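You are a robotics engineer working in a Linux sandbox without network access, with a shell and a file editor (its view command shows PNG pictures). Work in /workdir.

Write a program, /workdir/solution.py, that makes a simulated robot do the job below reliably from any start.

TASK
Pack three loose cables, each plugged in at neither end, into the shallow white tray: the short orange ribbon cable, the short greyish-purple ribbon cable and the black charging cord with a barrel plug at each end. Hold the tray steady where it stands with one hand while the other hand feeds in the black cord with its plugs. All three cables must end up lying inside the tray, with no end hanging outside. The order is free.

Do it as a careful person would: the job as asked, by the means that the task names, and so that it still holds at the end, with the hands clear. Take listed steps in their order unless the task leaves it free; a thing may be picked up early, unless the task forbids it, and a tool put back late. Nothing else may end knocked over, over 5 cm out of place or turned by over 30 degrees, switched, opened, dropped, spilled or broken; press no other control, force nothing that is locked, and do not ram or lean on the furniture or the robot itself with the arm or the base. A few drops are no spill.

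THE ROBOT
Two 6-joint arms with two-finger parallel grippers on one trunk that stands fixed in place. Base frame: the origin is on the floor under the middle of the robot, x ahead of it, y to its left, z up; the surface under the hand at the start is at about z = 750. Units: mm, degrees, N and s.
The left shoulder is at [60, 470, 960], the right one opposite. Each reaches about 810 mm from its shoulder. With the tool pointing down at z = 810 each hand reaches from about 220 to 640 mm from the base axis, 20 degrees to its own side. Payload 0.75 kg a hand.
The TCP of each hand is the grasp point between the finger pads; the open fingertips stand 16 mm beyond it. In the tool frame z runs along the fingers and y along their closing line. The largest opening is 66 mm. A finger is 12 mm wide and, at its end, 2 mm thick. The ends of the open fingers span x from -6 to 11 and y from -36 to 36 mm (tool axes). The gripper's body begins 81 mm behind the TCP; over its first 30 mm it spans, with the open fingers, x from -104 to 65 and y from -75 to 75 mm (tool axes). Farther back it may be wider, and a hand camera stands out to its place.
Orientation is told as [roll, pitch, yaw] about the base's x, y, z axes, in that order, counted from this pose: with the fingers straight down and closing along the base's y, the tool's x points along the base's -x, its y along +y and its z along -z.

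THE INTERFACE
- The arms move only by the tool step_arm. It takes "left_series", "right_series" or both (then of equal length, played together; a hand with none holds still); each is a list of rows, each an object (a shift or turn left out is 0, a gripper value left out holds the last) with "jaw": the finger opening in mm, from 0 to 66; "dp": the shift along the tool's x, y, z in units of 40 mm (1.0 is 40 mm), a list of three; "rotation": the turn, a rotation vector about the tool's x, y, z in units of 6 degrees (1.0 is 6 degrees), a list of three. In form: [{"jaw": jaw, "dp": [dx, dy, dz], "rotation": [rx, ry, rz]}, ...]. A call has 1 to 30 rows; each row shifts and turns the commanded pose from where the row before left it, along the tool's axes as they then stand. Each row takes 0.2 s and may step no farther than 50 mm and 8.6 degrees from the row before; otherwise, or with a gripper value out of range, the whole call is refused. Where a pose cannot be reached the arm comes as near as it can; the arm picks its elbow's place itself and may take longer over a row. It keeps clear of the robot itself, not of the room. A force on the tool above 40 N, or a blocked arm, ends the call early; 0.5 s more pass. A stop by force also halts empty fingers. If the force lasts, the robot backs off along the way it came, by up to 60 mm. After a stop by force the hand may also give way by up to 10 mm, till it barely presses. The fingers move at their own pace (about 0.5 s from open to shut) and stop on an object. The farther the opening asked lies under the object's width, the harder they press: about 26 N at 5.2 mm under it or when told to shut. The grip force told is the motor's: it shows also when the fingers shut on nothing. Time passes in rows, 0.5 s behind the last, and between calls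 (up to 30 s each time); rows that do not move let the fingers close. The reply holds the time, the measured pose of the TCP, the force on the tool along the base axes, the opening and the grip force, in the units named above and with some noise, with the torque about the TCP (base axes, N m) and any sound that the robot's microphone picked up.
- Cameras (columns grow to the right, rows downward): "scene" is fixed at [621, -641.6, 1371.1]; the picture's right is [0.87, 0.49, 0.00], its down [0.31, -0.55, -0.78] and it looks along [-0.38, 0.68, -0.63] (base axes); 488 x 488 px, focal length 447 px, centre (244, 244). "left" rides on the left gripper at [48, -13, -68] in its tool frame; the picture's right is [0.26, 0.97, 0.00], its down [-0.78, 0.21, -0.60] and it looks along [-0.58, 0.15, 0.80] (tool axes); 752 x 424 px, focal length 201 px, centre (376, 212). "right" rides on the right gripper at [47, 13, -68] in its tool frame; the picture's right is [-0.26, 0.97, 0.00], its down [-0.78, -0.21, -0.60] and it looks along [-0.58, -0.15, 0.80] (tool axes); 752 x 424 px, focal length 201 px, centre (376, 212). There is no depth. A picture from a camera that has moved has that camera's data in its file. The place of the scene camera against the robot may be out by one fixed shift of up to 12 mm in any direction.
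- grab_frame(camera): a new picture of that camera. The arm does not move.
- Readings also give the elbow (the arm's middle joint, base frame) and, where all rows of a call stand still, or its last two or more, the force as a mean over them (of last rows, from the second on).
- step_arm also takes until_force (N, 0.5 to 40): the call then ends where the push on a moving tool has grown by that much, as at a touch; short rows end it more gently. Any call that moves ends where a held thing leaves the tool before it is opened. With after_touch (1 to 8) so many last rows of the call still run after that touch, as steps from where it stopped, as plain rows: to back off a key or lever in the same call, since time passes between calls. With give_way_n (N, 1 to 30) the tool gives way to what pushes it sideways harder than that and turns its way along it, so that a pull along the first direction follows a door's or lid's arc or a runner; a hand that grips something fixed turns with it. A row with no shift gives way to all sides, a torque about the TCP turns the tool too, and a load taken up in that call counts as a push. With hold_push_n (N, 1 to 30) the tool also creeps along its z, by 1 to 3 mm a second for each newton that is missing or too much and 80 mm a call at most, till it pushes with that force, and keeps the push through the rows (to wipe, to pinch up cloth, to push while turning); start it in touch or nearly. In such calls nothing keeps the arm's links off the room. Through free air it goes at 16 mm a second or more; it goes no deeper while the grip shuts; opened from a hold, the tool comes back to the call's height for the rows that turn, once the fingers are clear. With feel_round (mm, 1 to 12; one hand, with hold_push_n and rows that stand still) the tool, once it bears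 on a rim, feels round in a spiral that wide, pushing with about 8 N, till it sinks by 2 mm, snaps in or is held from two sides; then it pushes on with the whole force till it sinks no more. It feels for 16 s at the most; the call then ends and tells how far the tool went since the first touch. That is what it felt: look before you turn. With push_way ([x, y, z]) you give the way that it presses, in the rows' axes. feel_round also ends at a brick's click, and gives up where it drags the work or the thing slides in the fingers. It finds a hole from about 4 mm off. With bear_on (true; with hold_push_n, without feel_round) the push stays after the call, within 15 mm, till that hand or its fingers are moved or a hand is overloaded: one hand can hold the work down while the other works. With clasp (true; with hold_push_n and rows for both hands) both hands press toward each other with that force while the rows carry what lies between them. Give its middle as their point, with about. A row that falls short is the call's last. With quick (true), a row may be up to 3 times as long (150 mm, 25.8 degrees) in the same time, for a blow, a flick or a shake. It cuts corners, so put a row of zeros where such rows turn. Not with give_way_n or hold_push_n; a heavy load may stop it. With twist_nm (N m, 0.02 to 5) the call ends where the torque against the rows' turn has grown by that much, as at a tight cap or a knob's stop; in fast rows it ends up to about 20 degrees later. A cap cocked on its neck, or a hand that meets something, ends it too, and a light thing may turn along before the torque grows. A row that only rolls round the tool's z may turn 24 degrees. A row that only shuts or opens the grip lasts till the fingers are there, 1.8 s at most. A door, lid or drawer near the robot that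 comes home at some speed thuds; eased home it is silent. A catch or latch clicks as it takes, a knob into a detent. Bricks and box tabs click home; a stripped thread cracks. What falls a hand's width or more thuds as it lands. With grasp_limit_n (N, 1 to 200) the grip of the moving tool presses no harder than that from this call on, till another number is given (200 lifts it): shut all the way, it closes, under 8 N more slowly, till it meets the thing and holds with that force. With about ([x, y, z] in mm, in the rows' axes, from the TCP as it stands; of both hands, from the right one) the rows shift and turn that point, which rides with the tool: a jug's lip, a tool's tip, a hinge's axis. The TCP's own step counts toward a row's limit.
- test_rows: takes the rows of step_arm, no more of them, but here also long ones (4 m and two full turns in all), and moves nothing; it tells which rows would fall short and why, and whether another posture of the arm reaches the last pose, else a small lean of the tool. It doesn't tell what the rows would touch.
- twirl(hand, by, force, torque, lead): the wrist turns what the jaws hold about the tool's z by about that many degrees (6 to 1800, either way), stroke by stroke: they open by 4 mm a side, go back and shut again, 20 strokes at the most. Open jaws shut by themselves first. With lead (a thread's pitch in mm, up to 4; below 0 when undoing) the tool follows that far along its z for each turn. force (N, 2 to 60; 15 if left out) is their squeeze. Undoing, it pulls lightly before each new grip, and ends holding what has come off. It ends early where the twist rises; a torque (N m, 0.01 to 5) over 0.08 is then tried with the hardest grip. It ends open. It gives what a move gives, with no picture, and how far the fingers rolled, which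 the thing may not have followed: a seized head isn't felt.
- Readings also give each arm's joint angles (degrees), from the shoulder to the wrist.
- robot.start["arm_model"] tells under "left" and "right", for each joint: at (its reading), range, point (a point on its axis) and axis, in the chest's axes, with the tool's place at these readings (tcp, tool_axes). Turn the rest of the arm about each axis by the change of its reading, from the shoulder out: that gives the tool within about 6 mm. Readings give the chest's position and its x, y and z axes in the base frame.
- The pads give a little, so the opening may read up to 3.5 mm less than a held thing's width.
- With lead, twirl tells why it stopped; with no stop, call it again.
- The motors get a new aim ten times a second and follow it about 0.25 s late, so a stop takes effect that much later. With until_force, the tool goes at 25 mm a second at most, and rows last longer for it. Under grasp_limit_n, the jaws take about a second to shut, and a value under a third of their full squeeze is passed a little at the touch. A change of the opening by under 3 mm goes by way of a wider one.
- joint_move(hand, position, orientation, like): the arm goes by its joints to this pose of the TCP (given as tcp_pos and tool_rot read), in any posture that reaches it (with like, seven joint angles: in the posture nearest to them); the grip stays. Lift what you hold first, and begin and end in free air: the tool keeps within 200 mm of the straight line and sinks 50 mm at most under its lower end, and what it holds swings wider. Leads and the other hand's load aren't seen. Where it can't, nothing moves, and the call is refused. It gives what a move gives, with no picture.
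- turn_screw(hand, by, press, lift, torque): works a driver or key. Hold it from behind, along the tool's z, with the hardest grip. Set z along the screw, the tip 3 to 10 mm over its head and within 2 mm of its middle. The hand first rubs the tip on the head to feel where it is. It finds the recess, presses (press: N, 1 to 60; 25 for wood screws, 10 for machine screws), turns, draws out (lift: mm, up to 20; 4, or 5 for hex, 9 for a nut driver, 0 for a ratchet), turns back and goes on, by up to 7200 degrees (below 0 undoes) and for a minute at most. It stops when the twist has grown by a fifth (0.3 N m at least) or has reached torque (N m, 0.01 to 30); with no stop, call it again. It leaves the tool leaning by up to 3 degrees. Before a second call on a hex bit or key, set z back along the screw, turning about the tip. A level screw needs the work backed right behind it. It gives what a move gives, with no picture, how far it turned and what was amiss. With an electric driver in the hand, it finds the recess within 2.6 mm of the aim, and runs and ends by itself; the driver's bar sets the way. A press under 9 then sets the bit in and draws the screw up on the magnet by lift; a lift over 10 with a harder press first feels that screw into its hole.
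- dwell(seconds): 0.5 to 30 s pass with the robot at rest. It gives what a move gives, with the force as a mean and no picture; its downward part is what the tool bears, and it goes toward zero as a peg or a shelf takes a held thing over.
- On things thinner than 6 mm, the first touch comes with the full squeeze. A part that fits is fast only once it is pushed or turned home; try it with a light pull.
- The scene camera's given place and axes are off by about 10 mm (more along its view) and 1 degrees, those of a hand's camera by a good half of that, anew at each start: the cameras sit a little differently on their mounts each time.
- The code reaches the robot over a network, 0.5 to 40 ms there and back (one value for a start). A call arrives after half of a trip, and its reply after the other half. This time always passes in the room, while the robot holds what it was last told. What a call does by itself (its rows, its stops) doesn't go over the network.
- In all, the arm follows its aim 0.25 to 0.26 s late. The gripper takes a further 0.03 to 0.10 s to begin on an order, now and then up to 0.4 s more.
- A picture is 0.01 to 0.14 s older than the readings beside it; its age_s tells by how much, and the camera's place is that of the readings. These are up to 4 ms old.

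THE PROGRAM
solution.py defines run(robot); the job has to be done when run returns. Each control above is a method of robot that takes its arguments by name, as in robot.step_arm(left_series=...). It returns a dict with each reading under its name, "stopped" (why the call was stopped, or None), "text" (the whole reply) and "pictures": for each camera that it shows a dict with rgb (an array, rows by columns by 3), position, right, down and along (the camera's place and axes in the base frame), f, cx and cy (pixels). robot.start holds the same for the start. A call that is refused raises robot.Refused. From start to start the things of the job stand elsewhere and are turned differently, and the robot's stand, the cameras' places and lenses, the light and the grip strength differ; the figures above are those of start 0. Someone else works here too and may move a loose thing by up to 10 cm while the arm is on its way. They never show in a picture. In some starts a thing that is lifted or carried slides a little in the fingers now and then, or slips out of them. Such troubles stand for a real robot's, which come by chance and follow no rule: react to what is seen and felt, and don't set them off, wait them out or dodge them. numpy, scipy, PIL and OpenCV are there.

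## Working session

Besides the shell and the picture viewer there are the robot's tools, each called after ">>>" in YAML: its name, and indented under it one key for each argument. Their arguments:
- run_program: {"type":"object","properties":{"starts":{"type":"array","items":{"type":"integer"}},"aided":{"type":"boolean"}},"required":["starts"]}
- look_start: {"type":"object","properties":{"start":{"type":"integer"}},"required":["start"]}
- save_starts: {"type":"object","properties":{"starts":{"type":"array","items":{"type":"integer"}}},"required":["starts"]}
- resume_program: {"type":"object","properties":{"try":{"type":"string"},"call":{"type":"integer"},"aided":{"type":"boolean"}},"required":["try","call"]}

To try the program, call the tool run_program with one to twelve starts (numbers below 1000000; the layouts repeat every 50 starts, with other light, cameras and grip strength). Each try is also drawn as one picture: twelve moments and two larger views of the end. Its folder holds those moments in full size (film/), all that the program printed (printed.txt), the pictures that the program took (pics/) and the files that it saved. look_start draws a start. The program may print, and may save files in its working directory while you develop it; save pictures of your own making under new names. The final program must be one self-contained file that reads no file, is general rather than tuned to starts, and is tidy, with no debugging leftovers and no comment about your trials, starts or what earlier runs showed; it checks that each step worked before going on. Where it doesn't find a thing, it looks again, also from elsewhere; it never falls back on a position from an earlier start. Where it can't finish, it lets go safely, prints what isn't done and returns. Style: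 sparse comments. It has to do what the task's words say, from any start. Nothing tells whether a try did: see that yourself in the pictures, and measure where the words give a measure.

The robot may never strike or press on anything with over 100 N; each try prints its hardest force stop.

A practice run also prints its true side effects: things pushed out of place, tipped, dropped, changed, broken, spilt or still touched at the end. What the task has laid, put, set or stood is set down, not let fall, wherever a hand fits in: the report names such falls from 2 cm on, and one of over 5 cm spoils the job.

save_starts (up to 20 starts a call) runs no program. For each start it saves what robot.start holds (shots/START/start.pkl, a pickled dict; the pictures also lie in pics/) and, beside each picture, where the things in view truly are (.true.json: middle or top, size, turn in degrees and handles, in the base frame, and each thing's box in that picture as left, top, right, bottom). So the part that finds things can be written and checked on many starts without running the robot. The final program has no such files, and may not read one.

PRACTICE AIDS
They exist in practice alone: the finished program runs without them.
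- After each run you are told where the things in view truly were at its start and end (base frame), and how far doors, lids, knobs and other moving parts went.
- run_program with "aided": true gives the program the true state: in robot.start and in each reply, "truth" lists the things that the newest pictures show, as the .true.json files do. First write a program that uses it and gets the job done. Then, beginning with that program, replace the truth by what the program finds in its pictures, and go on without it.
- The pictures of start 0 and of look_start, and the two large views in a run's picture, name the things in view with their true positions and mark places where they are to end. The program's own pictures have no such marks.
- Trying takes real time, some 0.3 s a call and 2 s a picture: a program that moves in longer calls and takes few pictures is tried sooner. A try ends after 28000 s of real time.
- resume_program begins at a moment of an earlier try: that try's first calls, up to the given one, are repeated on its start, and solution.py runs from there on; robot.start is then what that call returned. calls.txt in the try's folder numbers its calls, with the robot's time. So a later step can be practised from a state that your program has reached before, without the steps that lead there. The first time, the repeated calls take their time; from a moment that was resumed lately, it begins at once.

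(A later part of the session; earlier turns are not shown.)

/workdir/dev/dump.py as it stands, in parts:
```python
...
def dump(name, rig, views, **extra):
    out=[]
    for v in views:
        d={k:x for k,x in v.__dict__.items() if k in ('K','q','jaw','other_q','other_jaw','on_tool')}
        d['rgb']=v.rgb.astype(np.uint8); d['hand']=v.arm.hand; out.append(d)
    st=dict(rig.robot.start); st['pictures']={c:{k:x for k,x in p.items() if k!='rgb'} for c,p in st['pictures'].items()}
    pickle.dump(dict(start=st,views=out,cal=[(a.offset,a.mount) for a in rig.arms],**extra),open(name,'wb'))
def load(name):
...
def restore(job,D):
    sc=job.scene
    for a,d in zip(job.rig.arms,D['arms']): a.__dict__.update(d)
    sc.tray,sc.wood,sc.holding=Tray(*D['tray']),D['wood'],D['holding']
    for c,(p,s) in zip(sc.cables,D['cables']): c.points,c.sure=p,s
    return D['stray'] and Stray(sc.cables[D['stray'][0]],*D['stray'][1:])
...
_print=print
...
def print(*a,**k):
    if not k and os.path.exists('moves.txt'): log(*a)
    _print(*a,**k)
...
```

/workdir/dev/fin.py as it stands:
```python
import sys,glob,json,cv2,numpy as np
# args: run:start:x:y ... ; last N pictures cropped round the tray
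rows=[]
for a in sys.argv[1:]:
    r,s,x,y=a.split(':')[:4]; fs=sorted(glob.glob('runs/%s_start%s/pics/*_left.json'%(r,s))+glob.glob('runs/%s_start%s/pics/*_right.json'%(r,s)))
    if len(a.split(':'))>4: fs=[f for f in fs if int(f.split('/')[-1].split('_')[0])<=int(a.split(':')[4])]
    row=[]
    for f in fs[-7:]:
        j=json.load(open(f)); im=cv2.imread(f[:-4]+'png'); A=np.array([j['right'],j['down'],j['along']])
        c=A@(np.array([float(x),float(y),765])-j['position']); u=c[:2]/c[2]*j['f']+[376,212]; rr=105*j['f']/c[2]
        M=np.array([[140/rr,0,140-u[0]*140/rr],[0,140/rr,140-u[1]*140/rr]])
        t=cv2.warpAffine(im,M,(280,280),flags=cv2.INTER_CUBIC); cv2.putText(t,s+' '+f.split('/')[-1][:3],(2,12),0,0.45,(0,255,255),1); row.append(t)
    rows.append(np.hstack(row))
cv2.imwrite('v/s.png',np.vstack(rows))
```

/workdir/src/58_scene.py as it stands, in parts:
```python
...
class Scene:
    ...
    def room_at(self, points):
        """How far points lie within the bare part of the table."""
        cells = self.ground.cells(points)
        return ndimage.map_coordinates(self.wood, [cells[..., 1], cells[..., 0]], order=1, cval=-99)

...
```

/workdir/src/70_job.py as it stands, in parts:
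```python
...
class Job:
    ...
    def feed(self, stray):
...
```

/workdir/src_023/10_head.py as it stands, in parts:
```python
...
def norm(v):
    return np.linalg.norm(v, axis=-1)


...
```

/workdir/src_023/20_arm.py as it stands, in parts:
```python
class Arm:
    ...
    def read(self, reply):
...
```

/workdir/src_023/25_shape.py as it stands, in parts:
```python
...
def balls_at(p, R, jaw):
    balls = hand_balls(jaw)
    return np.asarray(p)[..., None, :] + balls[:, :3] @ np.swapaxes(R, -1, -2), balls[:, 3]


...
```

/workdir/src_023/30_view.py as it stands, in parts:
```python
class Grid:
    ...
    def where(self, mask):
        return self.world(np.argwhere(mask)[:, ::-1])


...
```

View /workdir/v/s.png

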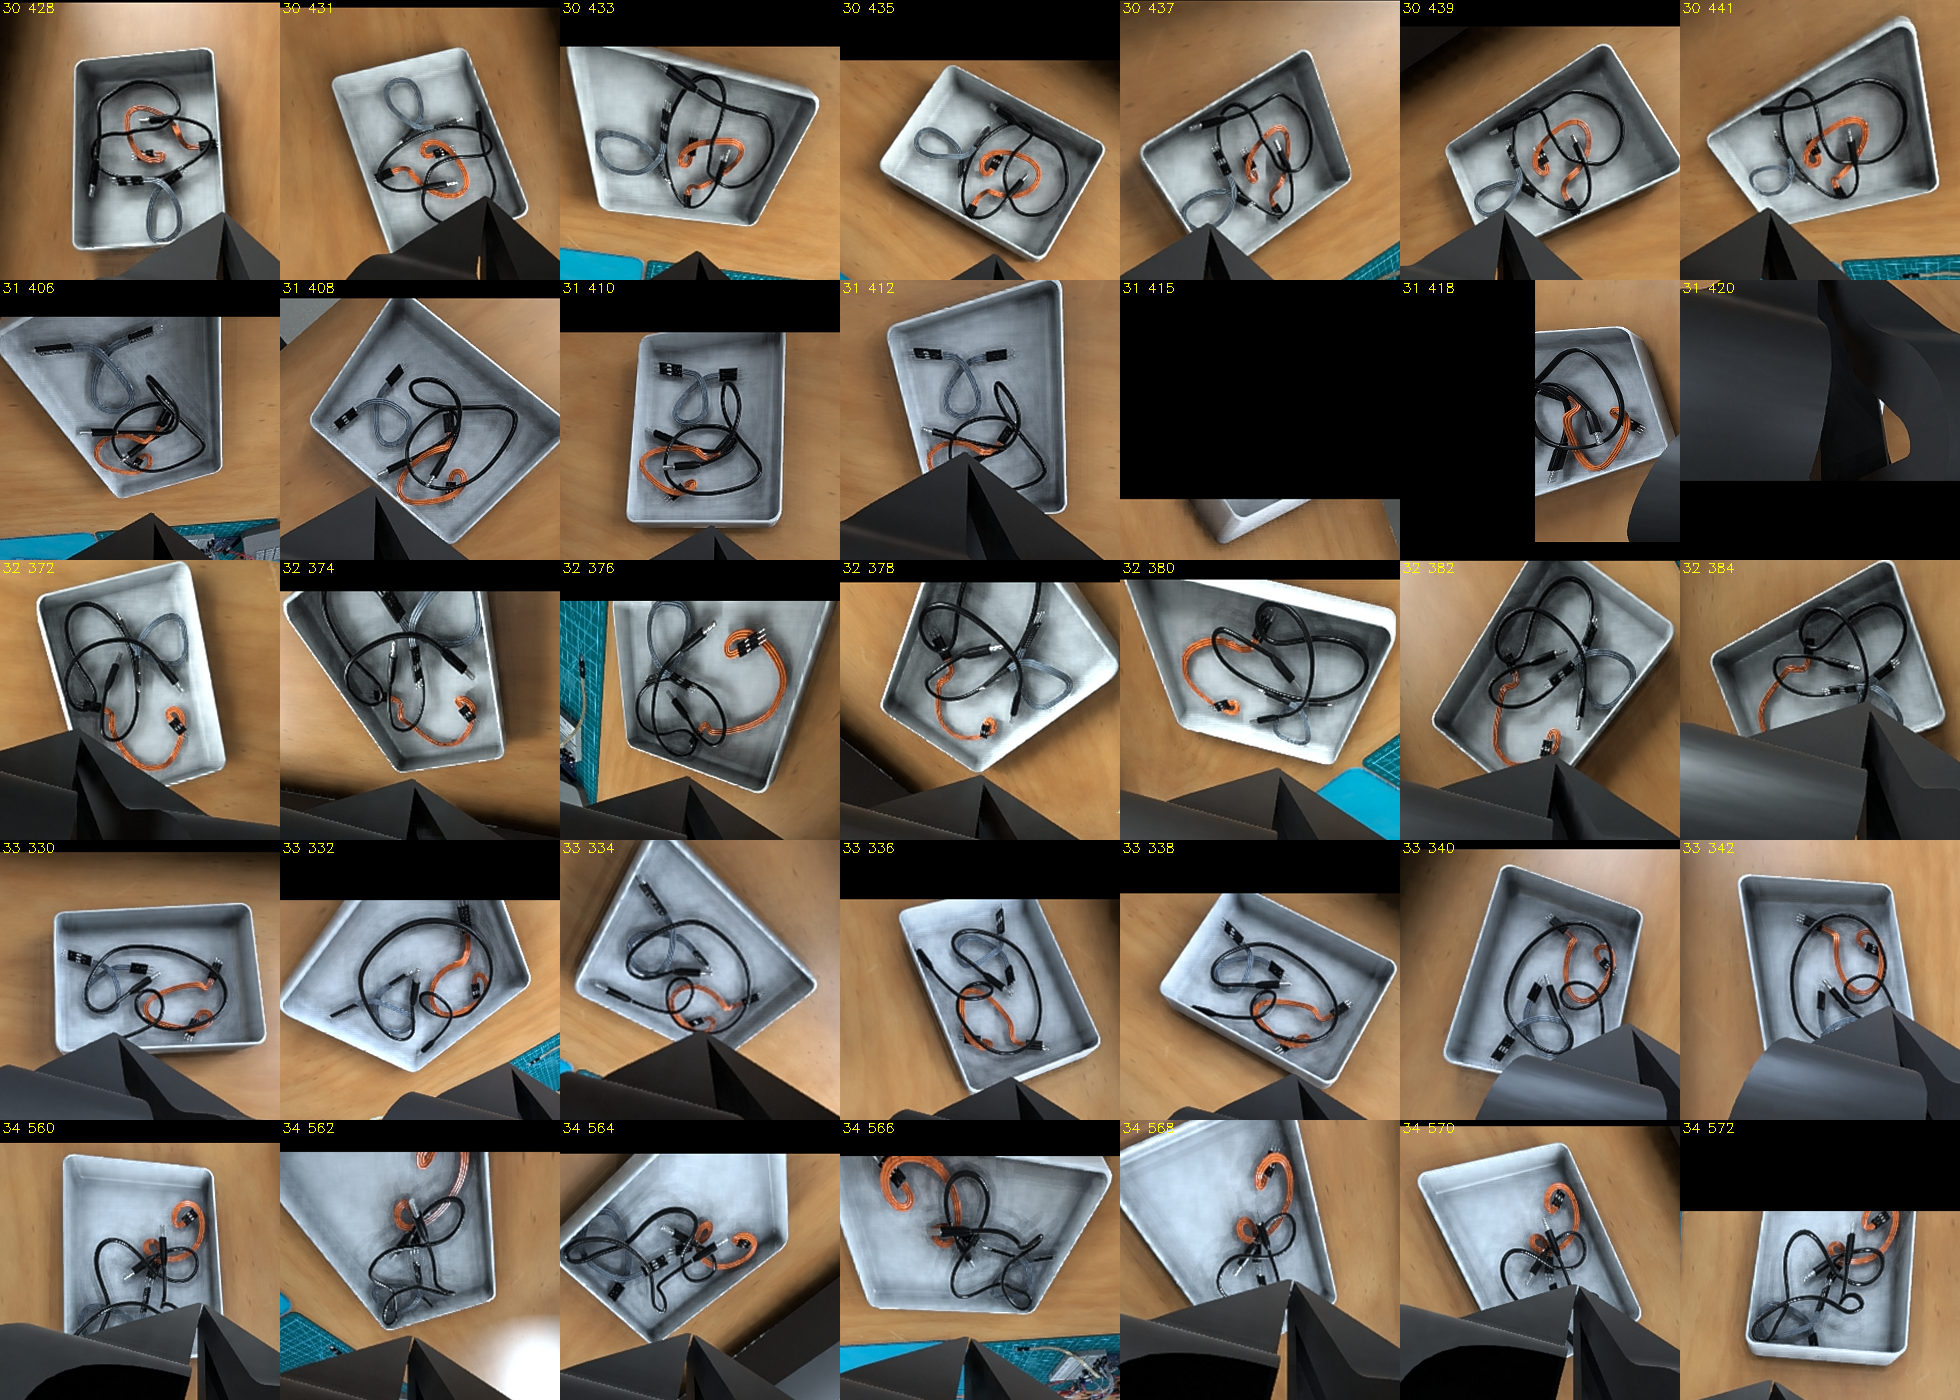

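View /workdir/runs/023_start34/film.png

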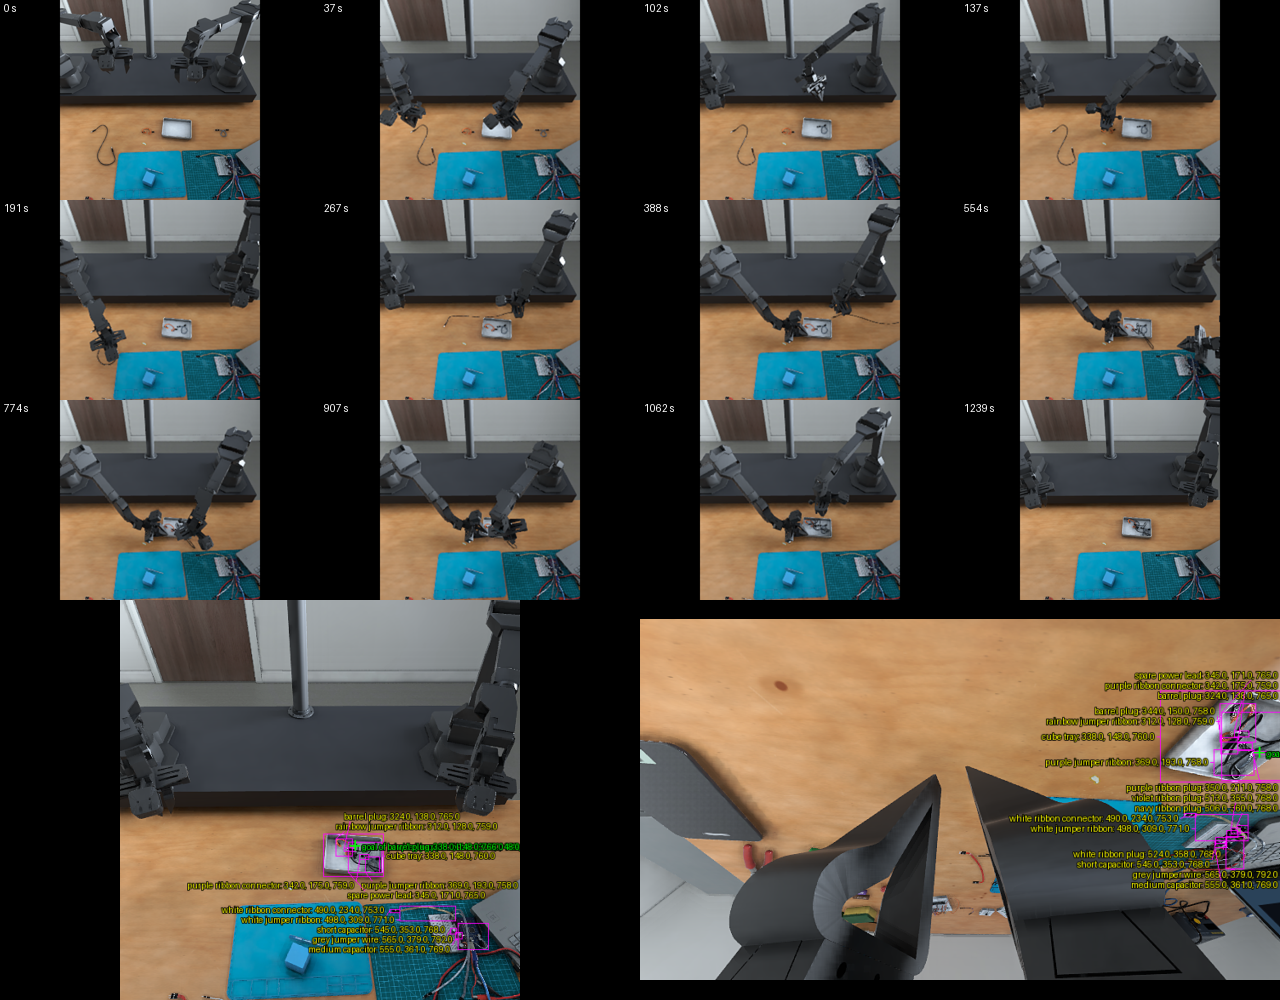

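```bash
cd /workdir; cat > dev/seq.py <<'E'
import sys,glob,json,cv2,numpy as np
# run:start x y r : one top-down crop for each look (group of pictures), the best view of the place
r,s=sys.argv[1].split(':'); c=np.array([float(sys.argv[2]),float(sys.argv[3]),755.]); R=float(sys.argv[4])
fs=sorted(glob.glob('runs/%s_start%s/pics/*_left.json'%(r,s))+glob.glob('runs/%s_start%s/pics/*_right.json'%(r,s)))
groups=[];last=-99
for f in fs:
    n=int(f.split('/')[-1].split('_')[0])
    if n-last>4: groups.append([])
    groups[-1].append(f); last=n
N=300; T=[]
g=np.linspace(R,-R,N); P=c+np.dstack([np.tile(g[:,None],(1,N)),np.tile(g[None],(N,1)),np.zeros((N,N))])
for G in groups:
    st=0;W=0
    for f in G:
        j=json.load(open(f)); im=cv2.imread(f[:-4]+'png'); A=np.array([j['right'],j['down'],j['along']]); d=P-j['position']
        k=d@A.T; u=(k[...,:2]/np.maximum(k[...,2:],1)*j['f']+[376,212]).astype(np.float32)
        ok=(k[...,2]>20)&(u[...,0]>0)&(u[...,0]<751)&(u[...,1]>0)&(u[...,1]<150+0.5*np.abs(u[...,0]-365).clip(max=300)*0.5)
        n=np.linalg.norm(d,axis=-1); w=(((-d[...,2]/n)**4/(n/200)**2)*ok)**8
        st=st+cv2.remap(im,u[...,0],u[...,1],cv2.INTER_LINEAR)*w[...,None]; W=W+w
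    t=np.ascontiguousarray((st/(W[...,None]+1e-60)).astype(np.uint8))
    cv2.putText(t,'%s-%s %s'%(G[0].split('/')[-1][:3],G[-1].split('/')[-1][:3],G[-1].split('_')[-1][0]),(2,12),0,0.45,(0,255,255),1)
    if len(G)>1 or len(sys.argv)>5: T.append(t)
T+=[T[0]*0]*(-len(T)%6)
cv2.imwrite('v/s.png',np.vstack([np.hstack(T[i:i+6]) for i in range(0,len(T),6)]))
E
python3 dev/seq.py 023:34 380 230 220
```

```text
(no output)
```

View /workdir/v/s.png

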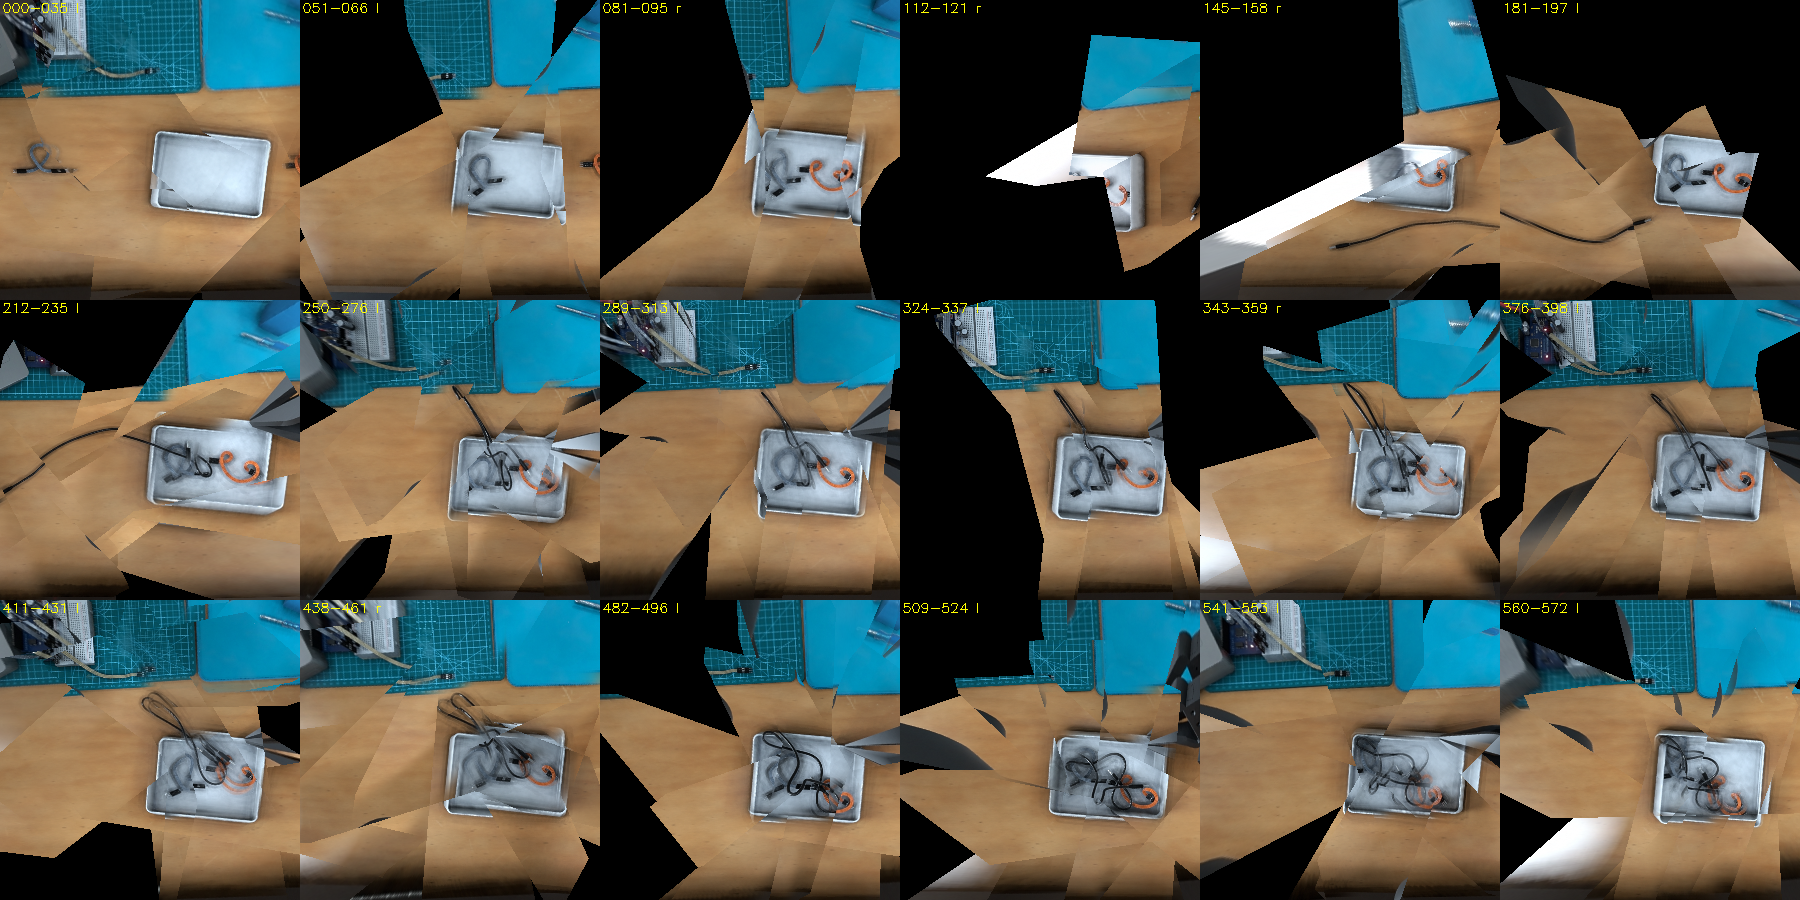

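```bash
cd /workdir; cat > dev/t_cl.py <<'E'
import sys,glob,json
exec(''.join(open(f).read() for f in sorted(glob.glob('/workdir/src/*.py'))))
cam={'left':([48,-13,-68],[[.26,.97,0],[-.78,.21,-.6],[-.58,.15,.8]]),'right':([47,13,-68],[[-.26,.97,0],[-.78,-.21,-.6],[-.58,-.15,.8]])}
for a in sys.argv[1:]:
    r,s,bx,by=a.split(':'); bx,by=float(bx),float(by)
    for f in sorted(glob.glob('runs/%s_start%s/pics/*_left.json'%(r,s))+glob.glob('runs/%s_start%s/pics/*_right.json'%(r,s))):
        j=json.load(open(f)); h=f.split('_')[-1][:-5]; A=np.array([j['right'],j['down'],j['along']]).T
        R=A@np.array(cam[h][1]); p=np.array(j['position'])-R@cam[h][0]+16*R[:,2]
        c,rad=balls_at(p,R,0)
        d=np.maximum(np.abs(c-[bx+15,by+25,750])-[55,50,80],0); gap=(norm(d)-rad).min()
        over=(c[:,0]+rad>bx-70)
        if gap<25: print(s,f.split('/')[-1][:-5],p.round(),'gap %.0f'%gap,'lowest over mats %.0f'%(c[over,2]-rad[over]).min())
E
python3 dev/t_cl.py 023:30:541:388 023:31:591:288 023:32:541:388 023:33:541:388 023:34:541:338; python3 - <<'E'
import json,glob
for f in sorted(glob.glob('/workdir/shots/*/pics/*scene*.true.json')+glob.glob('/workdir/shots/*/*scene*.true.json'))[:1]:
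    print(f); d=json.load(open(f)); d=d if isinstance(d,list) else d.get('things',d)
    for t in d: print({k:v for k,v in t.items() if k not in('box',)})
E
```

```text
30 160_left [489. 356. 847.] gap 20 lowest over mats 847
30 225_left [413. 358. 818.] gap 3 lowest over mats 827
30 232_left [435. 461. 822.] gap 10 lowest over mats 827
30 240_left [420. 494. 820.] gap -5 lowest over mats 825
30 262_left [372. 273. 815.] gap 21 lowest over mats 825
30 275_left [410. 248. 816.] gap 9 lowest over mats 826
30 346_left [381. 267. 816.] gap 8 lowest over mats 830
30 417_left [396. 279. 817.] gap 24 lowest over mats 833
30 435_left [390. 288. 815.] gap -1 lowest over mats 827
31 057_left [400. 245. 820.] gap 2 lowest over mats 825
31 347_left [396. 249. 819.] gap 4 lowest over mats 824
31 410_left [402. 236. 821.] gap 5 lowest over mats 834
32 063_left [439. 269. 827.] gap 24 lowest over mats 831
32 157_left [427. 292. 822.] gap -4 lowest over mats 826
32 277_left [383. 322. 828.] gap 16 lowest over mats 832
32 292_left [345. 557. 827.] gap 23 lowest over mats 832
33 053_left [377. 277. 819.] gap -1 lowest over mats 826
33 183_left [435. 448. 831.] gap 11 lowest over mats 836
33 193_left [417. 570. 827.] gap -0 lowest over mats 830
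33 213_left [403. 349. 823.] gap 6 lowest over mats 830
33 226_left [385. 391. 821.] gap -0 lowest over mats 830
33 229_left [398. 461. 823.] gap -1 lowest over mats 829
33 258_left [384. 281. 820.] gap 6 lowest over mats 828
33 285_left [384. 282. 820.] gap 3 lowest over mats 827
33 338_left [376. 286. 821.] gap -2 lowest over mats 828
34 051_left [418. 207. 819.] gap 11 lowest over mats 829
34 194_left [354. 335. 819.] gap -2 lowest over mats 828
34 225_left [384. 349. 821.] gap 23 lowest over mats 836
34 267_left [481. 313. 822.] gap 0 lowest over mats 822
34 304_left [471. 315. 822.] gap 4 lowest over mats 821
34 313_left [484. 274. 808.] gap 24 lowest over mats 808
34 392_left [492. 281. 823.] gap 5 lowest over mats 822
34 426_left [527. 339. 818.] gap -10 lowest over mats 817
34 456_left [483. 326. 820.] gap 4 lowest over mats 819
34 458_left [533. 297. 839.] gap 14 lowest over mats 839
34 488_left [360. 190. 820.] gap 20 lowest over mats 829
34 492_left [392. 225. 823.] gap 17 lowest over mats 847
/workdir/shots/0/pics/000_scene.true.json
{'name': 'rainbow jumper ribbon', 'centre': [347.0, -19.0, 753.0], 'corners': [[369.0, -19.0, 754.0], [360.0, 16.0, 751.0], [323.0, -32.0, 752.0], [338.0, -43.0, 752.0]], 'top_z': 759.0}
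{'name': 'cube tray', 'centre': [331.0, 127.0, 760.0], 'size': [150.0, 110.0, 20.0], 'yaw': -70.0, 'tilt': 0, 'foot_top_z': [750.0, 770.0]}
{'name': 'purple jumper ribbon', 'centre': [369.0, 387.0, 754.0], 'corners': [[387.0, 376.0, 752.0], [388.0, 395.0, 754.0], [353.0, 406.0, 754.0], [353.0, 371.0, 754.0]], 'top_z': 758.0}
{'name': 'barrel plug', 'centre': [439.0, -182.0, 753.0], 'size': [29.0, 6.0, 6.0], 'yaw': 162.0, 'tilt': 1, 'foot_top_z': [750.0, 756.0]}
{'name': 'barrel plug', 'centre': [397.0, -354.0, 753.0], 'size': [29.0, 6.0, 6.0], 'yaw': -45.0, 'tilt': 4, 'foot_top_z': [750.0, 757.0]}
{'name': 'rainbow ribbon connector', 'centre': [360.0, -29.0, 753.0], 'size': [18.0, 8.0, 3.0], 'yaw': -91.0, 'tilt': 7, 'foot_top_z': [751.0, 756.0]}
{'name': 'white ribbon connector', 'centre': [496.0, 233.0, 753.0], 'size': [22.0, 8.0, 3.0], 'yaw': -85.0, 'tilt': 0, 'foot_top_z': [752.0, 755.0]}
{'name': 'white jumper ribbon', 'centre': [498.0, 308.0, 771.0], 'corners': [[521.0, 359.0, 783.0], [521.0, 359.0, 783.0], [495.0, 245.0, 753.0], [495.0, 245.0, 753.0]], 'top_z': 790.0}
{'name': 'purple ribbon connector', 'centre': [353.0, 357.0, 754.0], 'size': [25.0, 8.0, 3.0], 'yaw': -90.0, 'tilt': 55, 'foot_top_z': [750.0, 758.0]}
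{'name': 'spare power lead', 'centre': [437.0, -263.0, 753.0], 'corners': [[522.0, -240.0, 752.0], [453.0, -186.0, 753.0], [345.0, -304.0, 755.0], [386.0, -344.0, 753.0]], 'top_z': 760.0}
{'name': 'rainbow ribbon plug', 'centre': [360.0, 23.0, 751.0], 'size': [3.0, 8.0, 14.0], 'yaw': -129.0, 'tilt': 89, 'foot_top_z': [750.0, 753.0]}
{'name': 'navy ribbon plug', 'centre': [503.0, 361.0, 768.0], 'size': [3.0, 8.0, 14.0], 'yaw': -89.0, 'tilt': 0, 'foot_top_z': [761.0, 775.0]}
{'name': 'violet ribbon plug', 'centre': [510.0, 356.0, 768.0], 'size': [3.0, 5.0, 14.0], 'yaw': -89.0, 'tilt': 0, 'foot_top_z': [761.0, 775.0]}
{'name': 'white ribbon plug', 'centre': [521.0, 359.0, 768.0], 'size': [3.0, 8.0, 14.0], 'yaw': -89.0, 'tilt': 0, 'foot_top_z': [761.0, 775.0]}
{'name': 'purple ribbon plug', 'centre': [353.0, 413.0, 754.0], 'size': [3.0, 8.0, 14.0], 'yaw': 180.0, 'tilt': 90, 'foot_top_z': [750.0, 758.0]}
{'name': 'wired breadboard', 'centre': [541.0, 338.0, 756.0], 'size': [55.0, 84.0, 9.0], 'yaw': -89.0, 'tilt': 0, 'foot_top_z': [752.0, 761.0]}
```

```bash
cd /workdir; cat > dev/t_rl.py <<'E'
import sys,glob,json
exec(''.join(open(f).read() for f in sorted(glob.glob('/workdir/src/*.py')))+open('/workdir/dev/dump.py').read())
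T=[]
for n in (11,18,17):
    D=pickle.load(open(sorted(glob.glob('runs/022_start%d/stage*feed.pkl'%n))[0],'rb'))
    class R: start=D['start']
    job=Job(R); restore(job,D); sc=job.scene
    w=sc.wood; im=np.dstack([np.clip(128+w,0,255),np.where(w>0,160,0),np.clip(128-w,0,255)]).astype(np.uint8)
    T.append(cv2.resize(im.transpose(1,0,2)[::-1,::-1],None,fx=3,fy=3,interpolation=cv2.INTER_NEAREST))
    seen={}
    for f in glob.glob('shots/%d/pics/*.true.json'%n):
        d=json.load(open(f)); d=d if isinstance(d,list) else d.get('things',d)
        for t in d: seen[t['name']]=t
    for k,t in seen.items():
        top=t.get('top_z') or (t.get('foot_top_z') or [0,0])[1]
        if top>772:
            P=np.array(t.get('corners') or [t['centre']]); _print(n,k,t['centre'],'top',top-750,'room',sc.room_at(P).round(),(P[:,2]-750).round())
cv2.imwrite('v/s.png',np.vstack(T))
E
python3 dev/t_rl.py; ls shots | tr '\n' ' '
```

```text
11 white jumper ribbon [548.0, 258.0, 771.0] top 40.0 room [-70. -70. -40. -40.] [33. 33.  3.  3.]
11 short capacitor [592.0, 302.0, 768.0] top 25.0 room [-90.] [18.]
11 medium capacitor [602.0, 310.0, 769.0] top 27.0 room [-100.] [19.]
11 grey jumper wire [614.0, 328.0, 792.0] top 58.0 room [-148. -142.  -82.  -83.] [58. 57. 29. 22.]
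11 navy jumper ribbon [630.0, 309.0, 792.0] top 66.0 room [-99. -55. -52. -99.] [ 3. 46. 33.  3.]
18 white jumper ribbon [498.0, 358.0, 771.0] top 40.0 room [-59. -59. -33. -33.] [33. 33.  3.  3.]
18 navy ribbon plug [503.0, 411.0, 768.0] top 25.0 room [-41.] [18.]
18 violet ribbon plug [510.0, 406.0, 768.0] top 25.0 room [-48.] [18.]
18 grey jumper wire [564.0, 428.0, 792.0] top 58.0 room [-71. -79. -70. -71.] [58. 57. 29. 22.]
18 white ribbon plug [521.0, 409.0, 768.0] top 25.0 room [-59.] [18.]
18 navy jumper ribbon [580.0, 409.0, 792.0] top 66.0 room [-29. -43. -41. -29.] [ 3. 46. 33.  3.]
18 short capacitor [542.0, 403.0, 768.0] top 25.0 room [-80.] [18.]
18 medium capacitor [552.0, 410.0, 769.0] top 27.0 room [-90.] [19.]
17 white jumper ribbon [548.0, 308.0, 771.0] top 40.0 room [-69. -69. -39. -39.] [33. 33.  3.  3.]
17 short capacitor [592.0, 352.0, 768.0] top 25.0 room [-90.] [18.]
17 grey jumper wire [614.0, 378.0, 792.0] top 58.0 room [-81. -73. -80. -81.] [58. 57. 29. 22.]
17 navy jumper ribbon [630.0, 359.0, 792.0] top 66.0 room [-99. -53. -51. -99.] [ 3. 46. 33.  3.]
0 1 10 11 12 13 14 15 16 17 18 19 2 20 21 22 23 24 25 26 27 28 29 3 4 5 6 7 8 9 
```

View /workdir/v/s.png

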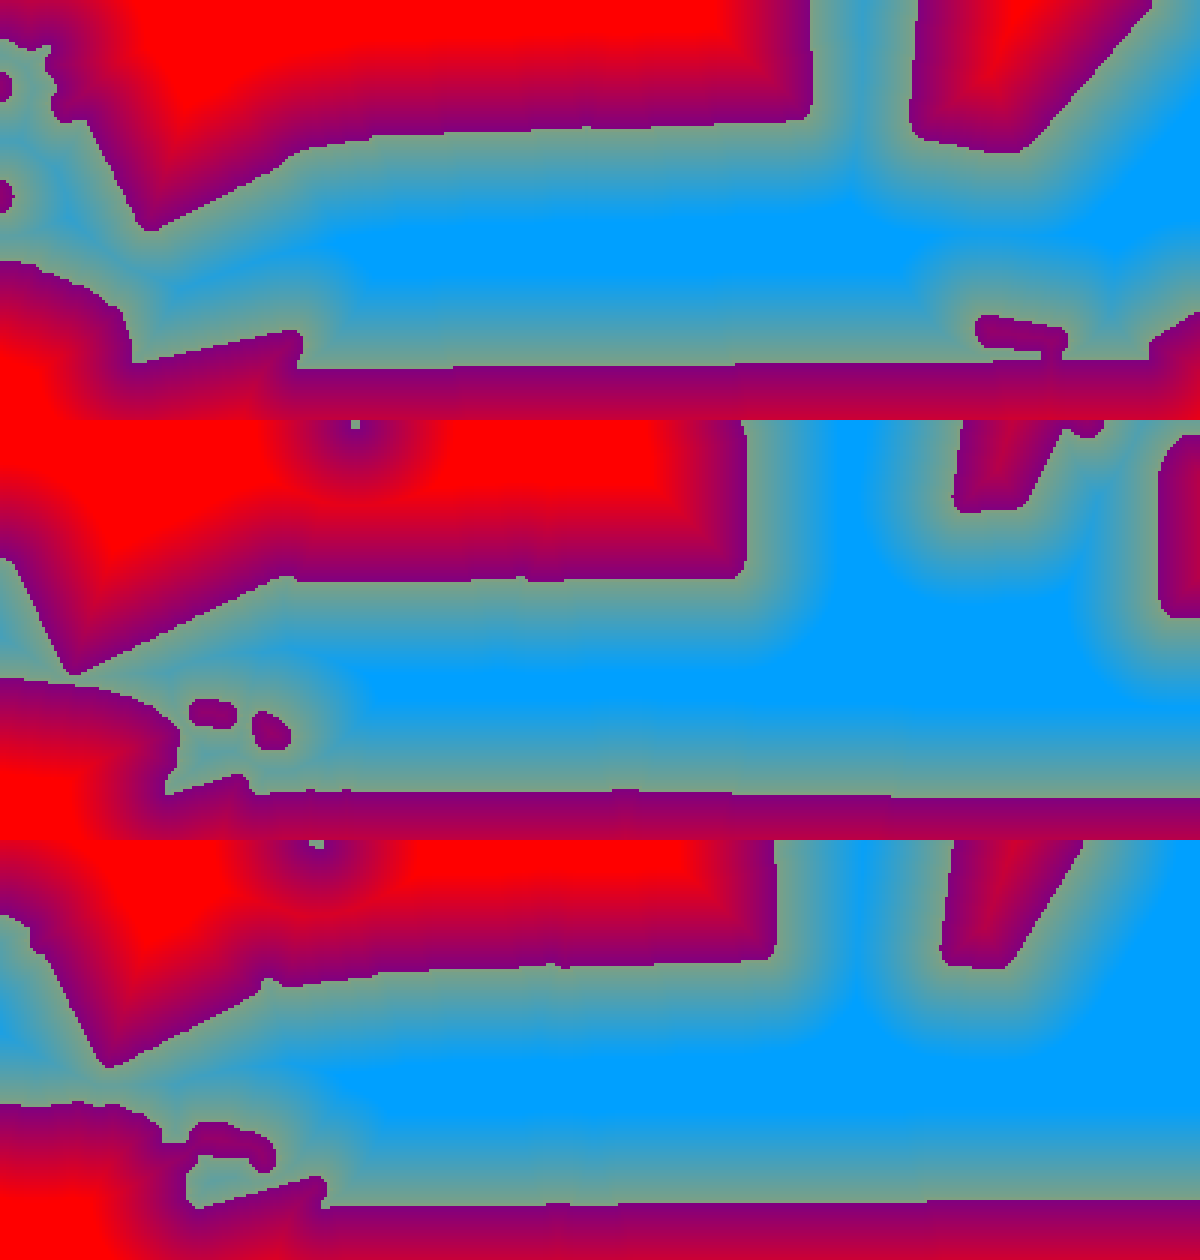

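```bash
cd /workdir; python3 dev/fin.py 023:34:420:210:276 023:34:420:210:313 023:34:420:210:398 023:34:420:210:461; ls runs/023_start34/pics | grep png | sed 's/.png//; s/_left/l/; s/_right/r/' | awk '$1+0>245 && $1+0<485' | tr '\n' ' '
```

```text
250l 253l 256l 258l 260l 262l 264l 267l 270l 272l 276l 289l 291l 293l 295l 298l 300l 302l 304l 307l 309l 313l 324l 326l 328l 330l 332l 334l 337l 343l 345l 347l 349l 351l 353l 356l 359r 366l 376l 378l 380l 382l 384l 386l 388l 390l 392l 395l 398l 411l 414l 416l 418l 420l 422l 424l 426l 429l 431l 438l 440l 442l 444l 446l 448l 450l 452l 456l 458l 461r 468l 482l 484l 
```

View /workdir/v/s.png

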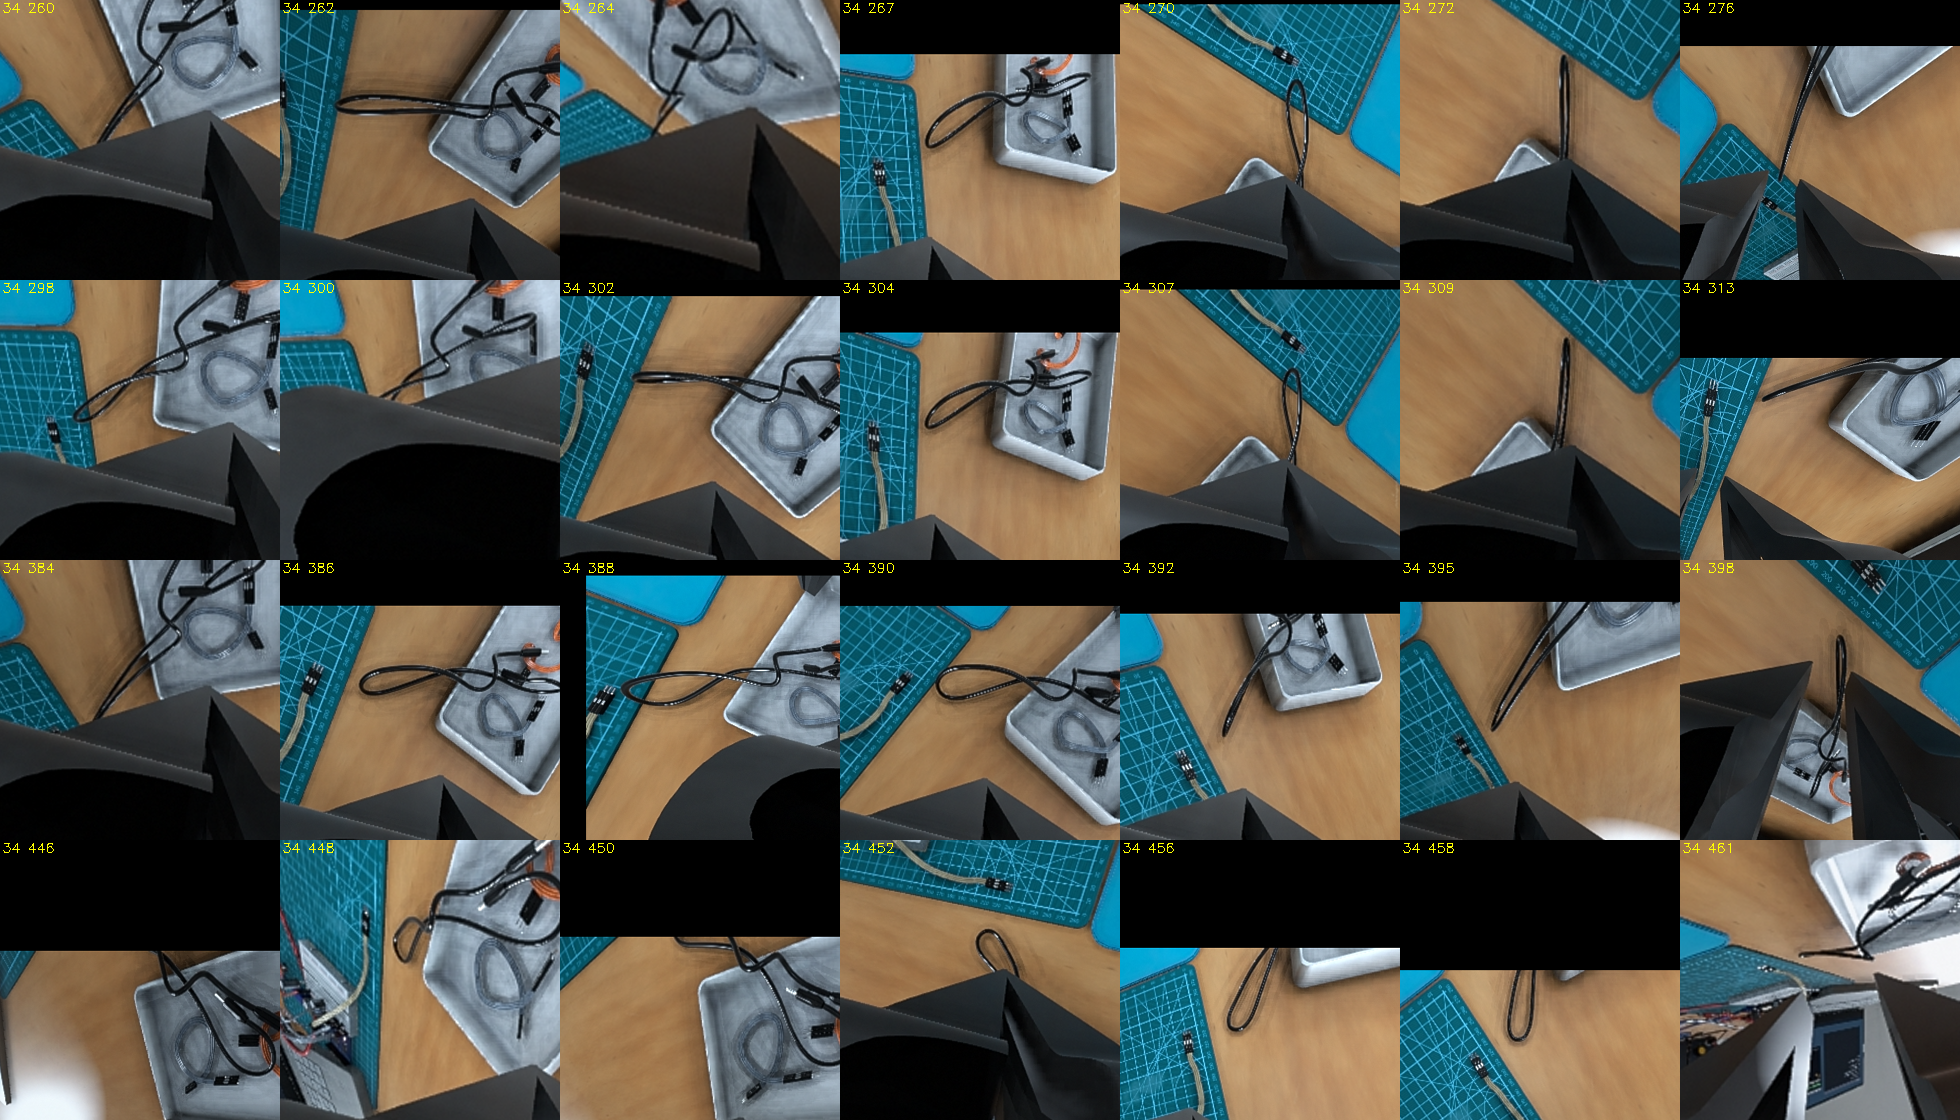

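>>> save_starts:
  starts: [34]

```text
shots/34: start.pkl, pics/000_scene.true.json, pics/000_right.true.json, pics/000_left.true.json
```

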